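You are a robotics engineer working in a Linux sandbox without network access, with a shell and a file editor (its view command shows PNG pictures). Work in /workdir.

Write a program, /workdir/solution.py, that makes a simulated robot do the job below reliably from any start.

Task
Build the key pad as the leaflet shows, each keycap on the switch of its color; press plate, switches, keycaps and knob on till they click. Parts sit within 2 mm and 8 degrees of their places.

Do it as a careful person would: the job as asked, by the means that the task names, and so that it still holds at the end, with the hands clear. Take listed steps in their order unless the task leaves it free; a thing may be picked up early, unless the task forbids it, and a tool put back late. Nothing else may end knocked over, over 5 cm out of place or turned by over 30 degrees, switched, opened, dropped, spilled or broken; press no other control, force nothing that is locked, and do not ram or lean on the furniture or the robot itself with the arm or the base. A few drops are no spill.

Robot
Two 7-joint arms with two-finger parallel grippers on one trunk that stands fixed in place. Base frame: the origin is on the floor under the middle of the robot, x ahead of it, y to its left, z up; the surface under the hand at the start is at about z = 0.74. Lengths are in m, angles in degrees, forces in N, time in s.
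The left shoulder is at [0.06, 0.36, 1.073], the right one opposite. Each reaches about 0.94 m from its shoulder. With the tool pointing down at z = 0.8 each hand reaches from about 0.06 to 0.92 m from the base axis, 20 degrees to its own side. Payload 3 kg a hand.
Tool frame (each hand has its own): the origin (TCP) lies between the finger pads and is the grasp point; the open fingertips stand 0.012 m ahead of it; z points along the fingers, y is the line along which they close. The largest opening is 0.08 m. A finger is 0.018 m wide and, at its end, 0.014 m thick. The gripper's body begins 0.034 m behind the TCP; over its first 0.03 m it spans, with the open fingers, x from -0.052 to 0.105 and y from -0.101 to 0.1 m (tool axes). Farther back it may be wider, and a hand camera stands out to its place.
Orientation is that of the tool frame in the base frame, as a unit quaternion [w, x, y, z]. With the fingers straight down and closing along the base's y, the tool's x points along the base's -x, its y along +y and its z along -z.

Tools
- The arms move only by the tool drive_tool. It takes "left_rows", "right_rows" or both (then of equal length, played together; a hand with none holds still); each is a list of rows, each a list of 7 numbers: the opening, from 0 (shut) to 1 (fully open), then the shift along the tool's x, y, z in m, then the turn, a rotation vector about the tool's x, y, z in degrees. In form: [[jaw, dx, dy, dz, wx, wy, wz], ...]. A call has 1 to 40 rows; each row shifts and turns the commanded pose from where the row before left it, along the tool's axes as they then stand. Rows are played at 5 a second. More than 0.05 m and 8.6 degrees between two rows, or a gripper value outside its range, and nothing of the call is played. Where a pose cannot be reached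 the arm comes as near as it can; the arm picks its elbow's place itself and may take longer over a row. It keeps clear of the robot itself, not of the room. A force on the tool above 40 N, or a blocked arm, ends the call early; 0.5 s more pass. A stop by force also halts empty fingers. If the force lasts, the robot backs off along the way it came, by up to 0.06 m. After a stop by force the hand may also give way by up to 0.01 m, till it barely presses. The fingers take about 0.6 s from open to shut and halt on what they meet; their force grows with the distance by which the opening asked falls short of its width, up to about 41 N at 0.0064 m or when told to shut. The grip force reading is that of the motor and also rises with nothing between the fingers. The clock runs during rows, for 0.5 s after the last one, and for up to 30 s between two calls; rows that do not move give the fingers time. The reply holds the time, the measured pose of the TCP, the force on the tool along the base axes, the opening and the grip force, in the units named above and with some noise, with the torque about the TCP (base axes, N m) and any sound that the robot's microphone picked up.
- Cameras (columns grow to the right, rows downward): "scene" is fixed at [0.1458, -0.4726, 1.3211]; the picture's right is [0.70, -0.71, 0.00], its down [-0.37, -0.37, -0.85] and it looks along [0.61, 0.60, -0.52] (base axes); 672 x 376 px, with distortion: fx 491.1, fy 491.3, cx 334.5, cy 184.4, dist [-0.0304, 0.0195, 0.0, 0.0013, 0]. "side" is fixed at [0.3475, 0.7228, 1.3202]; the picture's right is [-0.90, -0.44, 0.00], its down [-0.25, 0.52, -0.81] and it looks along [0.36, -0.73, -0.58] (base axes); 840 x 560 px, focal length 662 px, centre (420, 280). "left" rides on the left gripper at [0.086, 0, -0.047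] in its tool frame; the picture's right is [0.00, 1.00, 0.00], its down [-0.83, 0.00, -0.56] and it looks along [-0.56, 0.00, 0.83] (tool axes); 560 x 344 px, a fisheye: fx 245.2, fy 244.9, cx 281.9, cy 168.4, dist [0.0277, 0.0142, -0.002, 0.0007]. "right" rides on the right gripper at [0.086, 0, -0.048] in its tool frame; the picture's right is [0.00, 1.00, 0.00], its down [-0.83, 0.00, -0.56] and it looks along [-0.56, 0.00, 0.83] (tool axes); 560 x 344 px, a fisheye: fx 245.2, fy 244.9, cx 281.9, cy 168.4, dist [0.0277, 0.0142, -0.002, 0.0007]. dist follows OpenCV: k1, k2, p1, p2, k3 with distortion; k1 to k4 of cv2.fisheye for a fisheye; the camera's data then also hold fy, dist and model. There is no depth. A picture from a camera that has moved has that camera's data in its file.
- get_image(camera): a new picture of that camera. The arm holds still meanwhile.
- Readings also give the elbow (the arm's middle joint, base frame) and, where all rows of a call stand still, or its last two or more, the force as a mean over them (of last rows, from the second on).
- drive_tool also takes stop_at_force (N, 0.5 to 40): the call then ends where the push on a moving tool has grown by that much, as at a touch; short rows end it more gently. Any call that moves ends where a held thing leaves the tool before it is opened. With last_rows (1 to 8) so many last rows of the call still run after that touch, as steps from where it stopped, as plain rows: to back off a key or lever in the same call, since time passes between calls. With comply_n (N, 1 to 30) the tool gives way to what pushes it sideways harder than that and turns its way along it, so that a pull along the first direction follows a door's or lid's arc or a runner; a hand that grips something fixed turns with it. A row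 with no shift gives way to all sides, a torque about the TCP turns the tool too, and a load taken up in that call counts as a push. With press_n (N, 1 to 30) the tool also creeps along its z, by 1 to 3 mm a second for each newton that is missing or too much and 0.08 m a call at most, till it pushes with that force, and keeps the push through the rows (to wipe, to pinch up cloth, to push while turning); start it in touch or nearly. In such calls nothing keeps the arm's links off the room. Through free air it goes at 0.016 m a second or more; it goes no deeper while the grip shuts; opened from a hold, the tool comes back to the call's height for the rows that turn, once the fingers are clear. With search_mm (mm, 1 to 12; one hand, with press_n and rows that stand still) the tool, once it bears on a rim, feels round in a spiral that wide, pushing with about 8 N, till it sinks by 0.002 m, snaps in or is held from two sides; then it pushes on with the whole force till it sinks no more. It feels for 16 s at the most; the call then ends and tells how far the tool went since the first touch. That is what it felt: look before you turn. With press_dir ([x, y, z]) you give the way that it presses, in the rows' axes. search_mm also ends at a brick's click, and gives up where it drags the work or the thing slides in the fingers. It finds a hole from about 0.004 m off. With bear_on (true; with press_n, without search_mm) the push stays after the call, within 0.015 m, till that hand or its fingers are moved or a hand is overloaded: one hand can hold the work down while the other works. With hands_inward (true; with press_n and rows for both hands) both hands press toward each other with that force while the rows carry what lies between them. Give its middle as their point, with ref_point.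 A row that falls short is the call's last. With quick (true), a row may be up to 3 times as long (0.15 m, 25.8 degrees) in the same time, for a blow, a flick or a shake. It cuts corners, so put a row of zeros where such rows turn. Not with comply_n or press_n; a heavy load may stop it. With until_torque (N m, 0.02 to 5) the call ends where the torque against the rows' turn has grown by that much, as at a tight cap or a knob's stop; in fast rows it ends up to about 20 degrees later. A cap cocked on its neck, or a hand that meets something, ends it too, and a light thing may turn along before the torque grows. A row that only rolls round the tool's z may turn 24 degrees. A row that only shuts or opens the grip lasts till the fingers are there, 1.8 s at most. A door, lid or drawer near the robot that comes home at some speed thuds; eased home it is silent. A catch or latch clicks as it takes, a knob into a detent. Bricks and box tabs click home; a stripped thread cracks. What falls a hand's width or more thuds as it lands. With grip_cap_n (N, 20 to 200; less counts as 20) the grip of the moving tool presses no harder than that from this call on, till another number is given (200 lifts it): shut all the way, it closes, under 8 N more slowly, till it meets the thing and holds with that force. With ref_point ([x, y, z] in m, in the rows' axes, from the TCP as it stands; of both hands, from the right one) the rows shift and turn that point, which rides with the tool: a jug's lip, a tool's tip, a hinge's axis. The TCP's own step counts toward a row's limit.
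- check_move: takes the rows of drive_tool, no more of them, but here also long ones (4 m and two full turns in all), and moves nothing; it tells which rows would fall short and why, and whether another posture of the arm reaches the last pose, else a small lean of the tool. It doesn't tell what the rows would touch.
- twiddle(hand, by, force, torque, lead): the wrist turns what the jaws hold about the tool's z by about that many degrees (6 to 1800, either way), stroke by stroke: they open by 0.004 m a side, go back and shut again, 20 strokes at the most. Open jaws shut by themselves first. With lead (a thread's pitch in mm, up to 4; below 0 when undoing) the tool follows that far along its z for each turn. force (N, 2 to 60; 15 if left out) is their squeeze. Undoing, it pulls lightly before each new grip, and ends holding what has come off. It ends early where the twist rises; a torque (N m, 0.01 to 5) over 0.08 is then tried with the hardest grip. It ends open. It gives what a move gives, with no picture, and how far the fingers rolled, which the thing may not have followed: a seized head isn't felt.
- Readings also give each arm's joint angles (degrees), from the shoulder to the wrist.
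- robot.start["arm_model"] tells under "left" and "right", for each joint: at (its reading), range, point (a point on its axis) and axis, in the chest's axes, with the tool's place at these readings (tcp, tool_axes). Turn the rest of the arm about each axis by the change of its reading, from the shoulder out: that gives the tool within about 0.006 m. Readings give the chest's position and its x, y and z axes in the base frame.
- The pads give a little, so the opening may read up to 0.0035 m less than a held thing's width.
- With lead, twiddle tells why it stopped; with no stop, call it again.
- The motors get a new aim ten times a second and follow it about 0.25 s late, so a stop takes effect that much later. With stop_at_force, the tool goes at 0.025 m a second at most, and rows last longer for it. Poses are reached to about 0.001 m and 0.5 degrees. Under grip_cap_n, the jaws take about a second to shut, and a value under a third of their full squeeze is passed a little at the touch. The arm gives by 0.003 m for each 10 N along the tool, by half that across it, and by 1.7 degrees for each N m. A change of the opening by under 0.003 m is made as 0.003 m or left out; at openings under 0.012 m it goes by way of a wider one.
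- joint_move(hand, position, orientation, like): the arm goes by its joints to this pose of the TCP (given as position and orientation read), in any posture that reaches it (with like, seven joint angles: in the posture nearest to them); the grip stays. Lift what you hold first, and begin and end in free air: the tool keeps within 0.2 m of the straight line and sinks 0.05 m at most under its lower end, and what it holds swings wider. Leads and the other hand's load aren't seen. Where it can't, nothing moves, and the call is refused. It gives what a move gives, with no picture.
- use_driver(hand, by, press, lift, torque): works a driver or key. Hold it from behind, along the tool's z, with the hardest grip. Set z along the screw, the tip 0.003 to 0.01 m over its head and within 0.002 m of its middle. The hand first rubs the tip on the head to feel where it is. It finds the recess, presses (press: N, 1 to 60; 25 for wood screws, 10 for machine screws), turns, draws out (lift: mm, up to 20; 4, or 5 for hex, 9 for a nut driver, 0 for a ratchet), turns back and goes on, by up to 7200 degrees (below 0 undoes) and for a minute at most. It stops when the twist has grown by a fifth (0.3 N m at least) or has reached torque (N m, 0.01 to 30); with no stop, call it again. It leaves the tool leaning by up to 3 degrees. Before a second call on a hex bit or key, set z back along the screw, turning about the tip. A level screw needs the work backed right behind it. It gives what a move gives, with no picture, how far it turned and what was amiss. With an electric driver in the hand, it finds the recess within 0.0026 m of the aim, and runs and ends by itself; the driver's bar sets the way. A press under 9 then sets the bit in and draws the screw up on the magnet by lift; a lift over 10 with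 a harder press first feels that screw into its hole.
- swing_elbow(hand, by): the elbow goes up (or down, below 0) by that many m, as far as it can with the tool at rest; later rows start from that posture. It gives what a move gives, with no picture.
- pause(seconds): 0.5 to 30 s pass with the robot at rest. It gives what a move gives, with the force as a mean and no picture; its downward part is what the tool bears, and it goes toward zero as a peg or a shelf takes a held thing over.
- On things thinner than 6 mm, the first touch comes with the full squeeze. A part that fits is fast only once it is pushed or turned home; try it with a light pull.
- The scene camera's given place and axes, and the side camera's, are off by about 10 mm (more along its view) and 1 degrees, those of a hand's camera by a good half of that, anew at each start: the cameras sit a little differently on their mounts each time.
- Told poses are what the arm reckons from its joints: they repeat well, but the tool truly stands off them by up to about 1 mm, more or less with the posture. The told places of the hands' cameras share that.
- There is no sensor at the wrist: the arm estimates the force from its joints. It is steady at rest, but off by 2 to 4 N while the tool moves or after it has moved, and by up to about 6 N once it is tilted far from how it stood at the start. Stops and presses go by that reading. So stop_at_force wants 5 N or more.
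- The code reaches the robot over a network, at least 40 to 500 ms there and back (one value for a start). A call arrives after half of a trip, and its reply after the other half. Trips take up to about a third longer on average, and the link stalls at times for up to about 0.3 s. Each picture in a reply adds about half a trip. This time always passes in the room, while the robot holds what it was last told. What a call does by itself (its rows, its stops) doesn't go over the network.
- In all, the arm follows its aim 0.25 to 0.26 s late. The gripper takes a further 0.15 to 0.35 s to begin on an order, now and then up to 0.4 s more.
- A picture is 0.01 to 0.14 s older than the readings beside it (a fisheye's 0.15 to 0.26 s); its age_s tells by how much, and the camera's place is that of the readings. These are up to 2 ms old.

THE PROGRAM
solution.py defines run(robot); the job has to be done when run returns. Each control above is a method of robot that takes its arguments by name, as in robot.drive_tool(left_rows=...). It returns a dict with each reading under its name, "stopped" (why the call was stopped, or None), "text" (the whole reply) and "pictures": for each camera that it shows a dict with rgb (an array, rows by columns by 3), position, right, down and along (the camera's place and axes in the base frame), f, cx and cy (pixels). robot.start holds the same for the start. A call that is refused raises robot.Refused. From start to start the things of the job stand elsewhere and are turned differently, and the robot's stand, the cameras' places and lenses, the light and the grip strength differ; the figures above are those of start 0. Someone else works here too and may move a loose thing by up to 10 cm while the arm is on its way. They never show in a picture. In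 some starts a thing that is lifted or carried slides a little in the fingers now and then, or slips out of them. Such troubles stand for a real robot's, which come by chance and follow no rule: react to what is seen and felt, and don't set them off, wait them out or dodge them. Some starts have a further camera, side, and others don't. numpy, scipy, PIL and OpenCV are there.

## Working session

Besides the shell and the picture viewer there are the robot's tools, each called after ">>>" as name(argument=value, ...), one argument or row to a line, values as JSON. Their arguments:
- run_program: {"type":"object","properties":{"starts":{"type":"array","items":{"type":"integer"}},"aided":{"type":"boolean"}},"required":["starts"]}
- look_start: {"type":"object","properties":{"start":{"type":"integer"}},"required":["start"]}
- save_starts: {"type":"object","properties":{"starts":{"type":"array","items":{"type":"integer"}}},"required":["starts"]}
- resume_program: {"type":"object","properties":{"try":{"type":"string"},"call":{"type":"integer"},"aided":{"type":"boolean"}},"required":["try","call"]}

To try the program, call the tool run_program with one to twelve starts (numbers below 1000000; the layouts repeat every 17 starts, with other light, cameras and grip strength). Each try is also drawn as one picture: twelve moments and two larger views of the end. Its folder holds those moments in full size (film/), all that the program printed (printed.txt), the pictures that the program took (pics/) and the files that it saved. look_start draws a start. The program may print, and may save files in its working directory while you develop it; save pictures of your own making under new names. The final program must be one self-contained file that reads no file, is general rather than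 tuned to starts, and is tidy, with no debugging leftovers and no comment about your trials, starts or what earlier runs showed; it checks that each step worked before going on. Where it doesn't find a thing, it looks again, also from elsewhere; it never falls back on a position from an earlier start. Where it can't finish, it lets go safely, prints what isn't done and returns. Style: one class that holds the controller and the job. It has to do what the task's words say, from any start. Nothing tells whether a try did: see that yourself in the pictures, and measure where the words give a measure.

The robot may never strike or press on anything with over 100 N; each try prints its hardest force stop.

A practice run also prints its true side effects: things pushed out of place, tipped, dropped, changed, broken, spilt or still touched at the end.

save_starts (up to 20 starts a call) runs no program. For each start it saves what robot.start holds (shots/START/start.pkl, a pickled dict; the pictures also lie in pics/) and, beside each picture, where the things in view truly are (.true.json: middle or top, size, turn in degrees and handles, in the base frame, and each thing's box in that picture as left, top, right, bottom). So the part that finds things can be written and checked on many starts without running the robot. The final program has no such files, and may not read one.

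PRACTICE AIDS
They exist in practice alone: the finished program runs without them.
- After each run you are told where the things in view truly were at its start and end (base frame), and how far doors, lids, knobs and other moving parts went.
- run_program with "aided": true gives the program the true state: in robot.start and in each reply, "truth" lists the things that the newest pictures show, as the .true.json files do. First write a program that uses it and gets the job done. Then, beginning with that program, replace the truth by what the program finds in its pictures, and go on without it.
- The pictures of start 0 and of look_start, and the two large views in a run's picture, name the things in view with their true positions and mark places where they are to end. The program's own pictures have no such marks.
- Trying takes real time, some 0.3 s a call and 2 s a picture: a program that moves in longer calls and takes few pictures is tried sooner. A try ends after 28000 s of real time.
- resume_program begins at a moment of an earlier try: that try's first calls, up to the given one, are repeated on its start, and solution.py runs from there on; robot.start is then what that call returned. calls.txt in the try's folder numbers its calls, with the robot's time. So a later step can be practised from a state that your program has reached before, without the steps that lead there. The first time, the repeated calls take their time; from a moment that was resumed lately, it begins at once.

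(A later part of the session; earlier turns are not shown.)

```bash
cd /workdir && ls -la . src dev && cat mk.sh && cat src/a_geom.py
```

```text
.:
total 92
drwxr-xr-x 10 agent agent  4096 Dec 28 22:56 .
drwxr-xr-x 22 root  root   4096 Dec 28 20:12 ..
drwxr-xr-x  2 agent agent  4096 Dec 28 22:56 __pycache__
drwxr-xr-x  2 agent agent  4096 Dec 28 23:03 dev
-rwxr-xr-x  1 agent agent   261 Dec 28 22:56 mk.sh
drwxr-xr-x  2 agent agent  4096 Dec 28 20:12 pics
drwxr-xr-x 27 agent agent  4096 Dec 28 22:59 runs
drwxr-xr-x 19 agent agent  4096 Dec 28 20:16 shots
-rw-r--r--  1 agent agent 40549 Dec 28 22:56 solution.py
drwxr-xr-x  2 agent agent  4096 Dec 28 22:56 src
drwxr-xr-x  3 agent agent  4096 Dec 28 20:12 start0
drwxr-xr-x  2 agent agent  4096 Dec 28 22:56 v

dev:
total 172
drwxr-xr-x  2 agent agent 4096 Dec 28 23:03 .
drwxr-xr-x 10 agent agent 4096 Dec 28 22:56 ..
-rw-r--r--  1 agent agent 2470 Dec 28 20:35 ba.py
-rw-r--r--  1 agent agent 1295 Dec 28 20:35 ba2.py
-rw-r--r--  1 agent agent 2099 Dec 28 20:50 ba3.py
-rw-r--r--  1 agent agent 1475 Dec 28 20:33 cam.py
-rw-r--r--  1 agent agent  949 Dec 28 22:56 fake.py
-rw-r--r--  1 agent agent 1687 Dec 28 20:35 fit0.py
-rw-r--r--  1 agent agent  940 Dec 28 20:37 lf.py
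-rw-r--r--  1 agent agent 1329 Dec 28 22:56 logged.py
-rw-r--r--  1 agent agent  859 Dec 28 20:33 mont.py
-rw-r--r--  1 agent agent 3408 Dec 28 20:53 shape.py
-rw-r--r--  1 agent agent 1276 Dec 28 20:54 shape2.py
-rw-r--r--  1 agent agent 1465 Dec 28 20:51 sp.py
-rw-r--r--  1 agent agent 1205 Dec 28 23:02 t_cal.py
-rw-r--r--  1 agent agent  665 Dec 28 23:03 t_cal2.py
-rw-r--r--  1 agent agent 1220 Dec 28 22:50 t_hand.py
-rw-r--r--  1 agent agent  427 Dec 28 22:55 t_ik.py
-rw-r--r--  1 agent agent  573 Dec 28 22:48 t_search.py
-rw-r--r--  1 agent agent  497 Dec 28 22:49 t_search2.py
-rw-r--r--  1 agent agent  405 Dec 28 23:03 t_tray.py
-rw-r--r--  1 agent agent 3012 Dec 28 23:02 tl.py
-rw-r--r--  1 agent agent 1069 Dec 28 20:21 x1.py
-rw-r--r--  1 agent agent  553 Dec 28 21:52 x10.py
-rw-r--r--  1 agent agent 1016 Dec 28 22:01 x11.py
-rw-r--r--  1 agent agent  569 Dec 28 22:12 x12.py
-rw-r--r--  1 agent agent  288 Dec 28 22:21 x13.py
-rw-r--r--  1 agent agent 1499 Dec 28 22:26 x14.py
-rw-r--r--  1 agent agent  272 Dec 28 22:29 x15.py
-rw-r--r--  1 agent agent 1319 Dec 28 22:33 x16.py
-rw-r--r--  1 agent agent  768 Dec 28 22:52 x17.py
-rw-r--r--  1 agent agent 1200 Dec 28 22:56 x18.py
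-rw-r--r--  1 agent agent 2343 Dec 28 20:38 x2.py
-rw-r--r--  1 agent agent 2008 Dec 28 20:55 x3.py
-rw-r--r--  1 agent agent 1981 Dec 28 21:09 x4.py
-rw-r--r--  1 agent agent  814 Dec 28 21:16 x5.py
-rw-r--r--  1 agent agent 2773 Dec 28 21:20 x6.py
-rw-r--r--  1 agent agent 1593 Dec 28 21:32 x7.py
-rw-r--r--  1 agent agent 2103 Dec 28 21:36 x8.py
-rw-r--r--  1 agent agent 1483 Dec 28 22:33 x8h.py
-rw-r--r--  1 agent agent  395 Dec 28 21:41 x9.py
-rw-r--r--  1 agent agent 3943 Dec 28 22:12 x_base.py
-rw-r--r--  1 agent agent 2173 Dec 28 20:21 xlib.py

src:
total 60
drwxr-xr-x  2 agent agent  4096 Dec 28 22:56 .
drwxr-xr-x 10 agent agent  4096 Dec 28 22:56 ..
-rw-r--r--  1 agent agent 19893 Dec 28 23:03 a_geom.py
-rw-r--r--  1 agent agent  4251 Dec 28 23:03 b_search.py
-rw-r--r--  1 agent agent  4404 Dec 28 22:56 d_space.py
-rw-r--r--  1 agent agent  5622 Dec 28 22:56 e_move.py
-rw-r--r--  1 agent agent  4499 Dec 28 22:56 f_look.py
#!/bin/bash
# mk.sh [dev files]: builds solution.py from src (+ dev files)
cd /workdir; if [ $# -gt 0 ]; then cat src/[a-y]_*.py dev/logged.py "$@" > solution.py; else cat src/[a-z]_*.py > solution.py; fi; python3 -m py_compile solution.py && wc -l solution.py
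"""Builds the key pad: circuit board, plate, six switches, six keycaps and the knob.

Lengths are in metres; angles are in degrees unless they are parts of a rotation vector.
A body's frame has z up and its origin in the middle of its underside; for the board and
the plate it lies in the top face, with x toward the knob.
"""
from itertools import product
from types import SimpleNamespace as Record

import cv2
import numpy as np
from scipy.spatial.transform import Rotation

MM = 1e-3
UP = np.array([0.0, 0.0, 1.0])
TOOL_DOWN = np.diag([-1.0, 1.0, -1.0])

# The kit.
KEYS = np.array([[x, y, 0] for y in (15, -15) for x in (-39, -13, 13)]) * MM
SHAFT = np.array([46, 0, 0]) * MM
POSTS = np.array([[x, y, 0] for x in (-59, 59) for y in (-22, 22)]) * MM
# Stacked tapers: (width at the foot, width at the top, z of the foot, z of the top), in mm.
TAPERS = {"switch": [(15.6, 15.6, 5.0, 6.0), (14.8, 12.4, 6.0, 11.0)],
          "keycap": [(18.0, 18.0, 0.0, 5.0), (18.0, 14.5, 5.0, 9.9)]}
BASE_SHAPE = [146.0, 73.9, 14.5, 5.7, 11.3, 17.8]
KNOB_SHAPE = [10.3, 16.0, 10.4]
TRAY_SHAPE = np.array([203.0, 173.0, 9.3])
TABLE = 0.74
LEAFLET_LEAN = np.radians(30)

# Where to look for things: the middle of the table, the span round it and the step.
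ROOM = (np.array([0.68, 0, TABLE]), (0.36, 0.6), 3 * MM)
LEVELS = {"base": 0, "board": 15 * MM, "plate": 19 * MM}

# The robot: fingertips beyond the TCP, widest opening, longest span from shoulder to wrist.
TIP = 12.3 * MM
OPENING = 0.08
STRETCH = 0.702
PARK = np.array([0.45, 0.45, 1.1])


# ---------------------------------------------------------------------------- geometry

def rot(axis, degrees):
    return Rotation.from_euler(axis, degrees, degrees=True).as_matrix()


def turn(vector):
    return Rotation.from_rotvec(vector).as_matrix()


def turn_of(matrix):
    return Rotation.from_matrix(matrix).as_rotvec()


def yaw_of(matrix):
    return np.degrees(np.arctan2(matrix[1, 0], matrix[0, 0]))


def tilt_of(matrix):
    return np.degrees(np.arccos(np.clip(matrix[2, 2], -1, 1)))


def wrap(degrees, period=360):
    return (degrees + period / 2) % period - period / 2


def norm(v):
    return np.linalg.norm(v, axis=-1)


def unit(v):
    return v / (norm(v)[..., None] + 1e-12)


def body(kind, p, R=np.eye(3), colour=None):
    """A thing with a pose. Its load is what is fixed to it, in its frame; only trays differ in size."""
    return Record(kind=kind, p=np.array(p, float), R=np.array(R, float), colour=colour, score=0.0, load=[],
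                  size=TRAY_SHAPE, name=f"{colour} {kind}" if colour else kind)


def placed(thing, frame):
    """A copy of a body that is given in a frame, in the axes that the frame is given in."""
    return body(thing.kind, frame.p + frame.R @ thing.p, frame.R @ thing.R, thing.colour)


def relative(thing, frame):
    """A copy of a body, given in a frame."""
    return body(thing.kind, (thing.p - frame.p) @ frame.R, frame.R.T @ thing.R, thing.colour)


def with_load(thing):
    return [thing] + [placed(part, thing) for part in thing.load]


def slab(x, y, z0, z1, at=(0, 0)):
    return (at[0] - x, at[1] - y, z0), (at[0] + x, at[1] + y, z1)


# The boxes (mm) that a body fills.
BULK = {"table": [slab(1500, 1500, -100, 0)],
        "base": [slab(73, 37, 0, 14.5)] + [slab(3, 3, 14.5, 29, post / MM) for post in POSTS],
        "board": [slab(66, 29, -2, 0), slab(7, 7, 0, 7, SHAFT / MM), slab(3, 3, 7, 21, SHAFT / MM)],
        "plate": [slab(66, 29, -3, 0)],
        "switch": [slab(7.8, 7.8, 0, 11), slab(2.2, 2.2, 11, 15)],
        "keycap": [slab(9, 9, 0, 9.9)],
        "knob": [slab(10.2, 10.2, 0, 16.5)]}


def box(frame, low, high):
    """A box given by two corners (mm) in a frame: its middle, its axes and its half sizes."""
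    low, high = np.array(low) * MM, np.array(high) * MM
    return frame.p + frame.R @ ((low + high) / 2), frame.R, np.abs(high - low) / 2


def boxes_of(*things):
    boxes = []
    for thing in things:
        if thing.kind == "leaflet":
            sheet = body("sheet", thing.p, thing.R @ turn([-LEAFLET_LEAN, 0, 0]))
            boxes += [box(sheet, (-215, -4, 0), (215, 10, 300)), box(sheet, (-215, 0, 0), (215, 110, 200))]
        elif thing.kind == "tray":
            x, y, z = thing.size / [2, 2, 1]
            boxes += [box(thing, *corners) for corners in (
                slab(x, y, 0, 4), *(slab(2.3, y, 0, z, (s * (x - 2.3), 0)) for s in (-1, 1)),
                *(slab(x, 2.3, 0, z, (0, s * (y - 2.3))) for s in (-1, 1)))]
        else:
            boxes += [box(thing, *corners) for corners in BULK[thing.kind]]
    return boxes


def stack(boxes):
    return tuple(np.array(column) for column in zip(*boxes))


def hidden(eye, points, boxes):
    """Which points the boxes hide from the eye; a box that is only grazed hides nothing."""
    if not boxes:
        return np.zeros(len(points), bool)
    middles, R, half = stack(boxes)
    half = half - 0.5 * MM
    start, way = ((eye - middles)[:, None] @ R), (points - eye) @ R + 1e-12
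    a, b = (-half[:, None] - start) / way, (half[:, None] - start) / way
    enter, leave = np.minimum(a, b).max(2), np.maximum(a, b).min(2)
    return ((enter < leave) & (enter < 0.985) & (leave > 0)).any(0)


def blinds(tool, opening):
    """The boxes of the gripper that stand in its camera's view."""
    g = opening / 2 / MM
    return [box(tool, *slab(33, 102, -100, -33))] + [
        box(tool, (-w, s * (g + a), z0), (w, s * (g + b), z1)) for s in (-1, 1)
        for w, a, b, z0, z1 in ((10.5, 0, 15.5, -8.5, 13.5), (12.5, 5.5, 32, -40, -6))]


# ---------------------------------------------------------------------------- cameras

def make_view(picture):
    """A picture with its camera; 'light' is the picture in linear brightness."""
    u, _, vt = np.linalg.svd(np.array([picture["right"], picture["down"], picture["along"]], float).T)
    rgb = np.asarray(picture["rgb"], np.float32) / 255
    view = Record(told_p=np.array(picture["position"], float), told_R=u @ vt, rgb=rgb,
                  f=np.array([picture["f"], picture.get("fy", picture["f"])]),
                  c=np.array([picture["cx"], picture["cy"]]),
                  k=np.array(picture.get("dist", np.zeros(5)), float),
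                  fisheye=picture.get("model") == "fisheye",
                  light=cv2.GaussianBlur(rgb ** 2.2, (0, 0), 0.6), blocks=[], features={})
    set_mount(view, np.zeros(6))
    return view


def set_mount(view, mount):
    """Corrects the camera's told place by a shift and a turn in its own axes."""
    view.p = view.told_p + view.told_R @ mount[:3]
    view.R = view.told_R @ turn(mount[3:])


def project(view, points):
    q = (np.asarray(points) - view.p) @ view.R
    k = view.k
    if view.fisheye:
        r = np.hypot(q[..., 0], q[..., 1]) + 1e-12
        t = np.arctan2(r, q[..., 2])
        s = t * t
        flat = q[..., :2] * (t * (1 + s * (k[0] + s * (k[1] + s * (k[2] + s * k[3])))) / r)[..., None]
    else:
        depth = np.maximum(q[..., 2], 1e-3)
        x, y = np.clip(q[..., 0] / depth, -2, 2), np.clip(q[..., 1] / depth, -2, 2)
        s = x * x + y * y
        g = np.maximum(1 + s * (k[0] + s * (k[1] + s * k[4])), 0.8)
        flat = np.stack([x * g + 2 * k[2] * x * y + k[3] * (s + 2 * x * x),
                         y * g + k[2] * (s + 2 * y * y) + 2 * k[3] * x * y], -1)
    return flat * view.f + view.c


def in_picture(view, uv, margin=4):
    rows, cols = view.rgb.shape[:2]
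    ok = (uv[..., 0] > margin) & (uv[..., 0] < cols - margin) & (uv[..., 1] > margin) & (uv[..., 1] < rows - margin)
    if view.fisheye:
        ok &= norm((uv - view.c) / view.f) < 1.12 - margin / view.f[0]
    return ok


def sample(image, uv):
    """The image's values at an array of pixel positions, rows by columns by 2."""
    return cv2.remap(image, uv.astype(np.float32), None, cv2.INTER_CUBIC, borderMode=cv2.BORDER_REPLICATE)


# ---------------------------------------------------------------------------- fitting edges

def square(middle, width, depth, z, count, share=0.7):
    """Points along the sides of a level rectangle (mm), with their outward normals."""
    points, normals = [], []
    for n, a, b in (((1, 0), width, depth), ((-1, 0), width, depth), ((0, 1), depth, width), ((0, -1), depth, width)):
        along = np.linspace(-share, share, count)[:, None] * b / 2 * np.array([-n[1], n[0], 0])
        points.append(middle + (along + np.array([n[0] * a / 2, n[1] * a / 2, z])) * MM)
        normals.append(np.tile([n[0], n[1], 0.0], (count, 1)))
    return np.vstack(points), np.vstack(normals)


def ring(middle, radius, z, count):
    a = np.arange(count) * 2 * np.pi / count
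    normals = np.c_[np.cos(a), np.sin(a), 0 * a]
    return middle + (radius * normals + z * UP) * MM, normals


def join(pieces):
    return tuple(np.concatenate(column) for column in zip(*pieces))


def level_edges(points, normals, keep=slice(None)):
    """Level edges as (points, tangents, the way out of the body)."""
    return points[keep], np.cross(UP, normals)[keep], normals[keep]


def taper_outline(eye, foot, top, z0, z1, count=7):
    """The edges of a square taper that lie on its outline as seen from the eye."""
    signs = np.array([[1, -1], [1, 1], [-1, 1], [-1, -1]]) / 2
    low, high = np.c_[signs * foot, [z0] * 4] * MM, np.c_[signs * top, [z1] * 4] * MM
    sides = unit(np.cross(np.roll(low, -1, 0) - low, high - low))
    edges = []
    for i in range(4):
        j = (i + 1) % 4
        edges += [(low[i], low[j], sides[i], -UP), (high[i], high[j], sides[i], UP),
                  (low[j], high[j], sides[i], sides[j])]
    pieces = [(np.zeros((0, 3)),) * 3]
    for a, b, n1, n2 in edges:
        if (n1 @ (eye - a) > 0) != (n2 @ (eye - a) > 0) and norm(b - a) > 2.5 * MM:
            steps = np.linspace(0.15, 0.85, count) if norm(b - a) > 9 * MM else np.linspace(0.3, 0.7, 3)
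            points = a + steps[:, None] * (b - a)
            pieces.append((points, np.tile(unit(b - a), (len(steps), 1)), np.tile(n1 + n2, (len(steps), 1))))
    return join(pieces), np.vstack([low, high])


def edges_of(thing, view):
    """The edges of a body that a view shows well, by cue: {cue: (points, tangents, ways out)}."""
    eye = (view.p - thing.p) @ thing.R

    def away(points, normals):
        return ((eye - points) * normals).sum(1) < 0

    if thing.kind == "plate":
        filled = [part.p for part in thing.load if part.kind != "board"]
        holes = [square(middle, size, size, 0, 4, 0.6) for middle, size in zip([*KEYS, SHAFT], [14.3] * 6 + [14.7])
                 if all(norm((middle - p)[:2]) > 5 * MM for p in filled)]
        points, normals = join([square(0 * UP, 132, 58, 0, 20, 0.9)] + [(p, -n) for p, n in holes])
        return {"bright": level_edges(points, normals, away(points, normals))}
    if thing.kind == "board":
        middles = KEYS * [0.996, 0.994, 0] - [0.15 * MM, 0, 0]
        return {"line": level_edges(*join([square(k, 11.93, 11.93, 0.4, 4, 0.6) for k in middles]))}
    if thing.kind == "base":
        length, width, height, fillet, flange, level = BASE_SHAPE
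        points, normals = square(0 * UP, length - 2 * fillet, width - 2 * fillet, height - fillet, 24, 0.85)
        beyond = away(points, normals)
        graze = np.cross(np.cross(UP, normals), points - eye)
        points = points + unit(graze) * np.sign((graze * normals).sum(1))[:, None] * fillet * MM
        rings, out = join([ring(post, flange / 2, level, 20) for post in POSTS])
        behind = (unit((rings - eye) * [1, 1, 0]) * out).sum(1) > 0.6
        return {"dark": level_edges(points, normals, beyond),
                "brass": level_edges(rings, out, ~behind)}
    if thing.kind == "tray":
        points, normals = square(0 * UP, *thing.size, 24, 0.88)
        return {"grey": level_edges(points, normals, away(points, normals))}
    if thing.kind == "knob":
        radius, height, side = KNOB_SHAPE
        rim = level_edges(*ring(0 * UP, radius, height, 40))
        rim = tuple(column[away(rim[0], rim[2])] for column in rim)
        pieces, reach = [rim], np.hypot(*eye[:2])
        if reach > 2 * side * MM:
            for sign in (-1, 1):
                a = np.arctan2(eye[1], eye[0]) + sign * np.arccos(side * MM / reach)
                out = np.tile([np.cos(a), np.sin(a), 0], (6, 1))
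                pieces.append(((out * side + np.outer(np.linspace(4, 14, 6), UP)) * MM, np.tile(UP, (6, 1)), out))
        return {"any": join(pieces)}
    outlines = [taper_outline(eye, *taper) for taper in TAPERS[thing.kind]]
    hulls = [cv2.convexHull(project(view, corners @ thing.R.T + thing.p).astype(np.float32)) for _, corners in outlines]
    pieces = []
    for (edges, _), other in zip(outlines, hulls[::-1]):
        uv = project(view, edges[0] @ thing.R.T + thing.p)
        keep = np.array([cv2.pointPolygonTest(other, (float(u), float(v)), True) < 0.1 for u, v in uv], bool)
        if thing.kind == "switch":
            keep &= ~hidden(eye, edges[0], [(13.2 * MM * UP, np.eye(3), np.array([3.7, 3.7, 3.3]) * MM)])
        pieces.append(tuple(column[keep] for column in edges))
    return {"colour": join(pieces)}


def inner_colour(thing, view):
    """The colour that a switch or keycap has in a view, as a unit vector."""
    z = TAPERS[thing.kind][-1][3]
    points = np.vstack([ring(0 * UP, 4.5, z, 12)[0], ring(0 * UP, 4.5, z - 4, 12)[0]])
    colours = sample(view.light, project(view, points @ thing.R.T + thing.p)[None])[0]
    return unit(np.median(unit(np.maximum(colours, 1e-5)), 0))


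def find_edges(view, uv, normals, cue, reach, colour=None):
    """Searches along each normal for the edge; gives its offset (px) and how clear it is (0 to 1)."""
    steps = np.arange(-reach - 2.5, reach + 2.51, 0.25)
    across = np.c_[-normals[:, 1], normals[:, 0]][:, None]
    line = uv[:, None] + steps[None, :, None] * normals[:, None]
    light = np.maximum(sum(sample(view.light, line + o * across) for o in (-0.9, 0, 0.9)) / 3, 0)
    if cue == "colour" and reach <= 2:
        value = np.einsum("nsc,nc->ns", light, unit(light[:, 2:9].mean(1) - light[:, -9:-2].mean(1)))
    elif cue in ("colour", "brass"):
        light = np.sqrt(light)
        colour = unit(np.sqrt([1.0, 0.45, 0.06] if cue == "brass" else colour))
        outside = unit(light[:, -5:].mean(1) + 0.05)
        apart = colour - outside * (outside @ colour)[:, None]
        value = np.einsum("nsc,nc->ns", light, apart / np.maximum(norm(apart), 0.15)[:, None])
    elif cue == "grey":
        value = light[..., 0] - light[..., 1] * (light[:, -5:, 0].sum(1) / (light[:, -5:, 1].sum(1) + 1e-6))[:, None]
        if reach > 2:
            value *= light[..., 1].mean(1, keepdims=True) / (light[..., 1] + 0.01)
    else:
        value = light.mean(2)
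    if cue == "line":
        strength = value[:, 10:-10] - (value[:, :-20] + value[:, 20:]) / 2
    else:
        strength = (value[:, :-8] - value[:, 8:])[:, 6:-6]
        strength = {"dark": -strength, "any": np.abs(strength)}.get(cue, strength)
    offsets, rows = steps[10:-10], np.arange(len(uv))
    best = np.clip((strength * (1 - 0.4 * (offsets / reach) ** 2)).argmax(1), 1, len(offsets) - 2)
    for _ in range(3):
        best = np.clip(best + (strength[rows, best + 1] > strength[rows, best]).astype(int)
                       - (strength[rows, best - 1] > strength[rows, best]), 1, len(offsets) - 2)
    a, b, c = (strength[rows, best + d] for d in (-1, 0, 1))
    shift = np.clip(0.5 * (a - c) / np.minimum(a - 2 * b + c, -1e-9), -1, 1)
    level = light.mean(2)[rows, best + 10]
    clear = np.clip(b / ({"any": 0.12, "grey": 0.1, "colour": 0.2, "brass": 0.2}.get(cue, 0.3) * level + 0.003) - 0.15, 0, 1)
    return offsets[best] + 0.25 * shift, clear * (b >= np.maximum(a, c))


def observe(thing, view, reach, others=()):
    """Matches the edges of a body and its small load in a view: (points of the body, normals, pixels, weights)."""
    pieces = [(np.zeros((0, 3)), np.zeros((0, 2)), np.zeros((0, 2)), np.zeros(0))]
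    parts = with_load(thing)
    for part in [thing] + [part for part in parts[1:] if part.kind in TAPERS]:
        blocks = view.blocks + boxes_of(*(other for other in [*parts, *others] if other is not part))
        for cue, (points, tangents, ways) in edges_of(part, view).items():
            world = points @ part.R.T + part.p
            uv = project(view, world)
            keep = in_picture(view, uv) & ~hidden(view.p, world, blocks)
            if not keep.any():
                continue
            world, uv = world[keep], uv[keep]
            tangents = project(view, world + tangents[keep] @ part.R.T * 1e-4) - uv
            normals = unit(np.c_[tangents[:, 1], -tangents[:, 0]])
            normals *= np.sign(((project(view, world + ways[keep] @ part.R.T * 1e-4) - uv) * normals).sum(1))[:, None]
            colour = inner_colour(part, view) if cue == "colour" else None
            offsets, clear = find_edges(view, uv, normals, cue, reach, colour)
            pieces.append(((world - thing.p) @ thing.R, normals, uv + offsets[:, None] * normals, clear))
    return join(pieces)


def fit(things, views, slack, others=(), reaches=(5, 3, 2, 1.5), mount=None):
    """Moves bodies until their edges lie on those in the views.

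    slack says how far the first poses may be off: x, y, z in mm, then degrees about these
    axes and, for a tray, mm of its length and width. The others may hide edges. A mount that
    is given is refined along with the poses. Each body gets a score: the share of its visible
    edges that were found where they belong.
    """
    own = np.r_[np.array(slack[:3]) * MM, np.radians(slack[3:6]), [sum(slack[6:]) * MM] * 2]
    sigma = np.r_[np.tile(own, len(things)), np.r_[[8 * MM] * 3, [0.015] * 3] * (mount is not None)] + 1e-7
    total = np.r_[np.zeros(8 * len(things)), np.zeros(6) if mount is None else mount]
    for reach in reaches:
        matches = [(i, view, observe(thing, view, reach, others)) for i, thing in enumerate(things) for view in views]
        grown = np.zeros((len(things), 3))
        for _ in range(4):
            hessian, slope = np.diag(sigma ** -2), total / sigma ** 2
            found, seen = np.zeros(len(things)), np.zeros(len(things))
            for i, view, (points, normals, pixels, clear) in matches:
                thing = things[i]
                outward = points / thing.size / MM * [1, 1, 0]
                arms = (points + outward * grown[i]) @ thing.R.T
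                world = arms + thing.p
                uv = project(view, world)
                error = ((uv - pixels) * normals).sum(1)
                pull = np.stack([((project(view, world + 1e-5 * e) - uv) * normals).sum(1) for e in np.eye(3)], 1) * 1e5
                rows = np.zeros((len(error), len(total)))
                rows[:, 8 * i:8 * i + 8] = np.c_[pull, np.cross(arms, pull), (pull @ thing.R * outward)[:, :2]]
                rows[:, -6:] = -np.c_[pull @ view.told_R, np.cross(world - view.p, pull) @ view.R]
                weight = clear / (1 + (error / (0.3 * reach)) ** 2) / (0.35 * reach) ** 2
                hessian += rows.T @ (rows * weight[:, None])
                slope += rows.T @ (weight * error)
                found[i] += ((np.abs(error) < 0.8) & (clear > 0.2)).sum()
                seen[i] += len(error)
            step = -sigma * np.linalg.solve(hessian * np.outer(sigma, sigma), slope * sigma)
            total += step
            for i, (thing, change) in enumerate(zip(things, step[:-6].reshape(-1, 8))):
                thing.p, thing.R = thing.p + change[:3], turn(change[3:6]) @ thing.R
                thing.size, grown[i, :2] = thing.size + [*change[6:] / MM, 0], grown[i, :2] + change[6:]
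                thing.score, thing.edges = found[i] / max(seen[i], 8), int(found[i])
            if mount is not None:
                mount[:] = total[-6:]
                for view in views:
                    set_mount(view, mount)
```

```bash
cd /workdir && cat src/b_search.py src/d_space.py
```

```text
# ---------------------------------------------------------------------------- searching the table

def feature(view, name):
    """A picture of one quality, on a scale on which steps compare across lighting."""
    if name not in view.features:
        red, green, blue = np.log(cv2.GaussianBlur(view.light, (0, 0), 0.8) + 0.01).transpose(2, 0, 1)
        shade = np.log(view.light.mean(2) + 0.01)
        view.features.update(shade=shade, green=green - red, warm=cv2.dilate(red - blue, np.ones((3, 3))),
                             vivid=np.ptp([red, green, blue], axis=0),
                             lines=cv2.dilate(shade, np.ones((3, 3))))
    return view.features[name]


def on_leaflet(points):
    """Points of the pad (mm) where the leaflet's view from above shows them, in the leaflet's frame."""
    across, up = 100 + 0.92 * points[:, 0] / MM, 46 + 0.92 * points[:, 1] / MM
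    return np.c_[across, up * np.sin(LEAFLET_LEAN), up * np.cos(LEAFLET_LEAN)] * MM


def probes_of(kind):
    """What marks a body: a list of (feature, step, points where it is higher, points where it is lower)."""
    def border(width, depth, count, gap, z=0):
        points, normals = square(0 * UP, width, depth, z, count, 0.75)
        return points - normals * gap * MM, points + normals * gap * MM

    if kind == "plate":
        holes = np.vstack([KEYS, SHAFT])
        return [("shade", 0.7, np.vstack([holes + [13 * MM, 0, 0], holes - [13 * MM, 0, 0]]), np.vstack([holes, holes])),
                ("shade", 0.3, *border(132, 58, 3, 5))]
    if kind == "board":
        lines, ways = join([square(key, 12, 12, 0, 1, 0) for key in KEYS])
        return [("lines", 0.6, lines, lines + ways * 7 * MM), ("shade", 0.3, *border(132, 58, 4, 6)[::-1])]
    if kind == "base":
        beside = np.vstack([POSTS * [0.7, 1, 1], POSTS * [1, 0, 1]]) + 14 * MM * UP
        return [("shade", 0.6, *border(146, 74, 4, 6, 12)[::-1]),
                ("warm", 0.7, np.tile(POSTS, (2, 1)) + 18 * MM * UP, beside)]
    if kind == "tray":
        return [("green", 0.15, *border(*TRAY_SHAPE[:2], 6, 10, 8)[::-1])]
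    frame = border(140, 68, 3, 0)[0]
    return [("shade", 0.7, on_leaflet(border(140, 68, 3, 9)[1]), on_leaflet(frame)),
            ("vivid", 0.6, on_leaflet(KEYS), on_leaflet(KEYS * [0, 1, 0] + [36 * MM, 0, 0])),
            ("vivid", 0.6, on_leaflet(KEYS), on_leaflet(KEYS * [1, 0, 0]))]


def search(kind, view, middle, span, cell, count=1):
    """The best matches of a level body whose origin lies within 'span' of a point, at its height."""
    probes = probes_of(kind)
    pad = int(max(norm(points).max() for probe in probes for points in probe[2:]) / cell) + 2
    nx, ny = (2 * np.array(span) / cell).astype(int) + 1
    corner = np.array(middle) - [*span, 0]
    grid = np.dstack([*np.meshgrid(np.arange(-pad, nx + pad), np.arange(-pad, ny + pad), indexing="ij"),
                      np.zeros((nx + 2 * pad, ny + 2 * pad))]) * cell + corner
    maps = {}

    def shifted(name, point):
        level = round(point[2] / (2 * MM))
        if (name, level) not in maps:
            uv = project(view, grid + level * 2 * MM * UP)
            maps[name, level] = np.where(in_picture(view, uv), sample(feature(view, name), uv), np.nan)
        i, j = np.round(point[:2] / cell).astype(int) + pad
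        return maps[name, level][i:i + nx, j:j + ny]

    best, yaws = np.full((nx, ny), -1.0), np.zeros((nx, ny))
    for yaw in range(0, 180 if kind in ("base", "tray") else 360, 4):
        R, score = rot("z", yaw), 1.0
        for name, step, highs, lows in probes:
            total = sum(np.fmax(np.tanh((shifted(name, a) - shifted(name, b)) / step), -0.2)
                        for a, b in zip(highs @ R.T, lows @ R.T))
            score = score * np.maximum(total / len(highs), 0)
        yaws[score > best], best = yaw, np.maximum(best, score)
    found = []
    for _ in range(count):
        i, j = np.unravel_index(cv2.GaussianBlur(best, (0, 0), 0.8).argmax(), best.shape)
        found.append(body(kind, corner + [i * cell, j * cell, 0], rot("z", yaws[i, j])))
        found[-1].score = best[i, j] ** (1 / len(probes))
        cv2.circle(best, (int(j), int(i)), int((0.12 if kind == "tray" else 0.04) / cell), 0, -1)
    return found


# ---------------------------------------------------------------------------- room to move

# The gripper's body, its camera, the flange and the last link (mm).
HAND_BULK = [((-52, -101, -110), (33, 101, -34)), ((33, -20, -100), (106, 20, -34)),
             slab(50, 90, -150, -105), slab(50, 50, -270, -150)]


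def finger_boxes(tool, narrow, wide):
    """The room that the fingers take between two openings."""
    a, b = narrow / 2 / MM, wide / 2 / MM
    return [box(tool, (-w, s * (a + inner), z0), (w, s * (b + outer), z1)) for s in (-1, 1)
            for w, inner, outer, z0, z1 in ((9, 0, 14, -8, TIP / MM), (11, 4, 30, -40, -6))]


def clearance(boxes, obstacles, far=30 * MM):
    """The least gap between some boxes and a stack of others, below 0 where they overlap."""
    (pa, Ra, ha), (pb, Rb, hb) = stack(boxes), obstacles
    outside = np.abs(np.einsum("nmi,mij->nmj", pa[:, None] - pb, Rb)) - hb
    i, j = np.nonzero(norm(np.maximum(outside, 0)) - norm(ha)[:, None] < far)
    if not len(i):
        return far
    a, b = Ra[i].transpose(0, 2, 1), Rb[j].transpose(0, 2, 1)
    axes = np.concatenate([a, b, np.cross(a[:, :, None], b[:, None]).reshape(-1, 9, 3)], 1)
    size = norm(axes)
    apart = (np.abs(axes @ (pa[i] - pb[j])[..., None]) - np.abs(axes @ Ra[i]) @ ha[i][..., None]
             - np.abs(axes @ Rb[j]) @ hb[j][..., None])[..., 0]
    return min(far, np.where(size > 0.02, apart / np.maximum(size, 0.02), -1).max(1).min())


def pointing(yaw, lean=(0, 0, 0)):
    """The tool's axes: down, turned by yaw (at 0 its camera is toward the robot), then leant."""
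    return turn(lean) @ rot("z", yaw) @ TOOL_DOWN


def yaw_and_lean(R):
    axis = np.cross(-UP, R[:, 2])
    lean = unit(axis) * np.arctan2(norm(axis), -R[2, 2])
    return yaw_of(turn(-lean) @ R @ TOOL_DOWN), lean


def describe_arm(name, start):
    """An arm's measures, and the place of its camera in the tool's frame."""
    model = start["arm_model"][name]
    points = np.array(model["point"])
    chest = np.array(start["chest position"])
    back = (points[4] - model["tcp"]) @ np.array(model["tool_axes"][2])
    twist = np.sort(np.array(model["range"][6]) * -np.sign(np.dot(model["axis"][6], model["tool_axes"][2])))
    return Record(name=name, shoulder=chest + points[1], upper=norm(points[3] - points[1]),
                  fore=norm(points[4] - points[3]), length=-back, twist=twist,
                  offset=np.sqrt(norm(points[4] - model["tcp"]) ** 2 - back ** 2),
                  side=np.sign(points[1][1]), mount=np.zeros(6), calibrated=False, jaw=1.0, held=None, view=None)


def posture(arm, tool):
    """How the arm stands, elbow up, at a pose of the tool: stretch, twist of the last joint, links."""
    z = tool.R[:, 2]
    flange = tool.p - arm.length * z
    forearm = unit(flange - arm.shoulder)
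    for _ in range(3):
        pivot = unit(np.cross(forearm, z))
        wrist = flange - arm.offset * np.cross(z, pivot)
        stretch = norm(wrist - arm.shoulder)
        line = (wrist - arm.shoulder) / stretch
        along = (stretch ** 2 + arm.upper ** 2 - arm.fore ** 2) / (2 * stretch)
        elbow = arm.shoulder + line * along + unit(UP - line * line[2]) * np.sqrt(max(arm.upper ** 2 - along ** 2, 0))
        forearm = unit(unit(wrist - elbow) - 0.2 * UP)
    middle = arm.twist.mean()
    twist = middle + wrap(-np.degrees(np.arctan2(*(pivot @ tool.R)[:2])) - middle)
    links = []
    for a, b, wide in ((elbow, wrist, 0.11), (arm.shoulder, elbow, 0.08)):
        way = unit(b - a)
        across = unit(np.cross(UP, way))
        links.append(((a + b) / 2, np.array([way, across, np.cross(way, across)]).T,
                      np.array([norm(b - a) / 2 + 0.045, wide, 0.055])))
    return Record(stretch=stretch, twist=twist, links=links, wrist=wrist, elbow=elbow)


def between(arm, a, b, shift, angle):
    """Poses from one to another in bounded steps, turning the way that the last joint allows."""
    (yaw_a, lean_a), (yaw_b, lean_b) = yaw_and_lean(a.R), yaw_and_lean(b.R)
    twist = posture(arm, b).twist - posture(arm, a).twist
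    swing = twist + wrap(yaw_b - yaw_a - twist)
    count = int(max(norm(b.p - a.p) / shift, np.hypot(swing, np.degrees(norm(lean_b - lean_a))) / angle)) + 1
    return [body("tool", a.p + s * (b.p - a.p), pointing(yaw_a + s * swing, lean_a + s * (lean_b - lean_a)))
            for s in np.arange(1, count + 1) / count]
```

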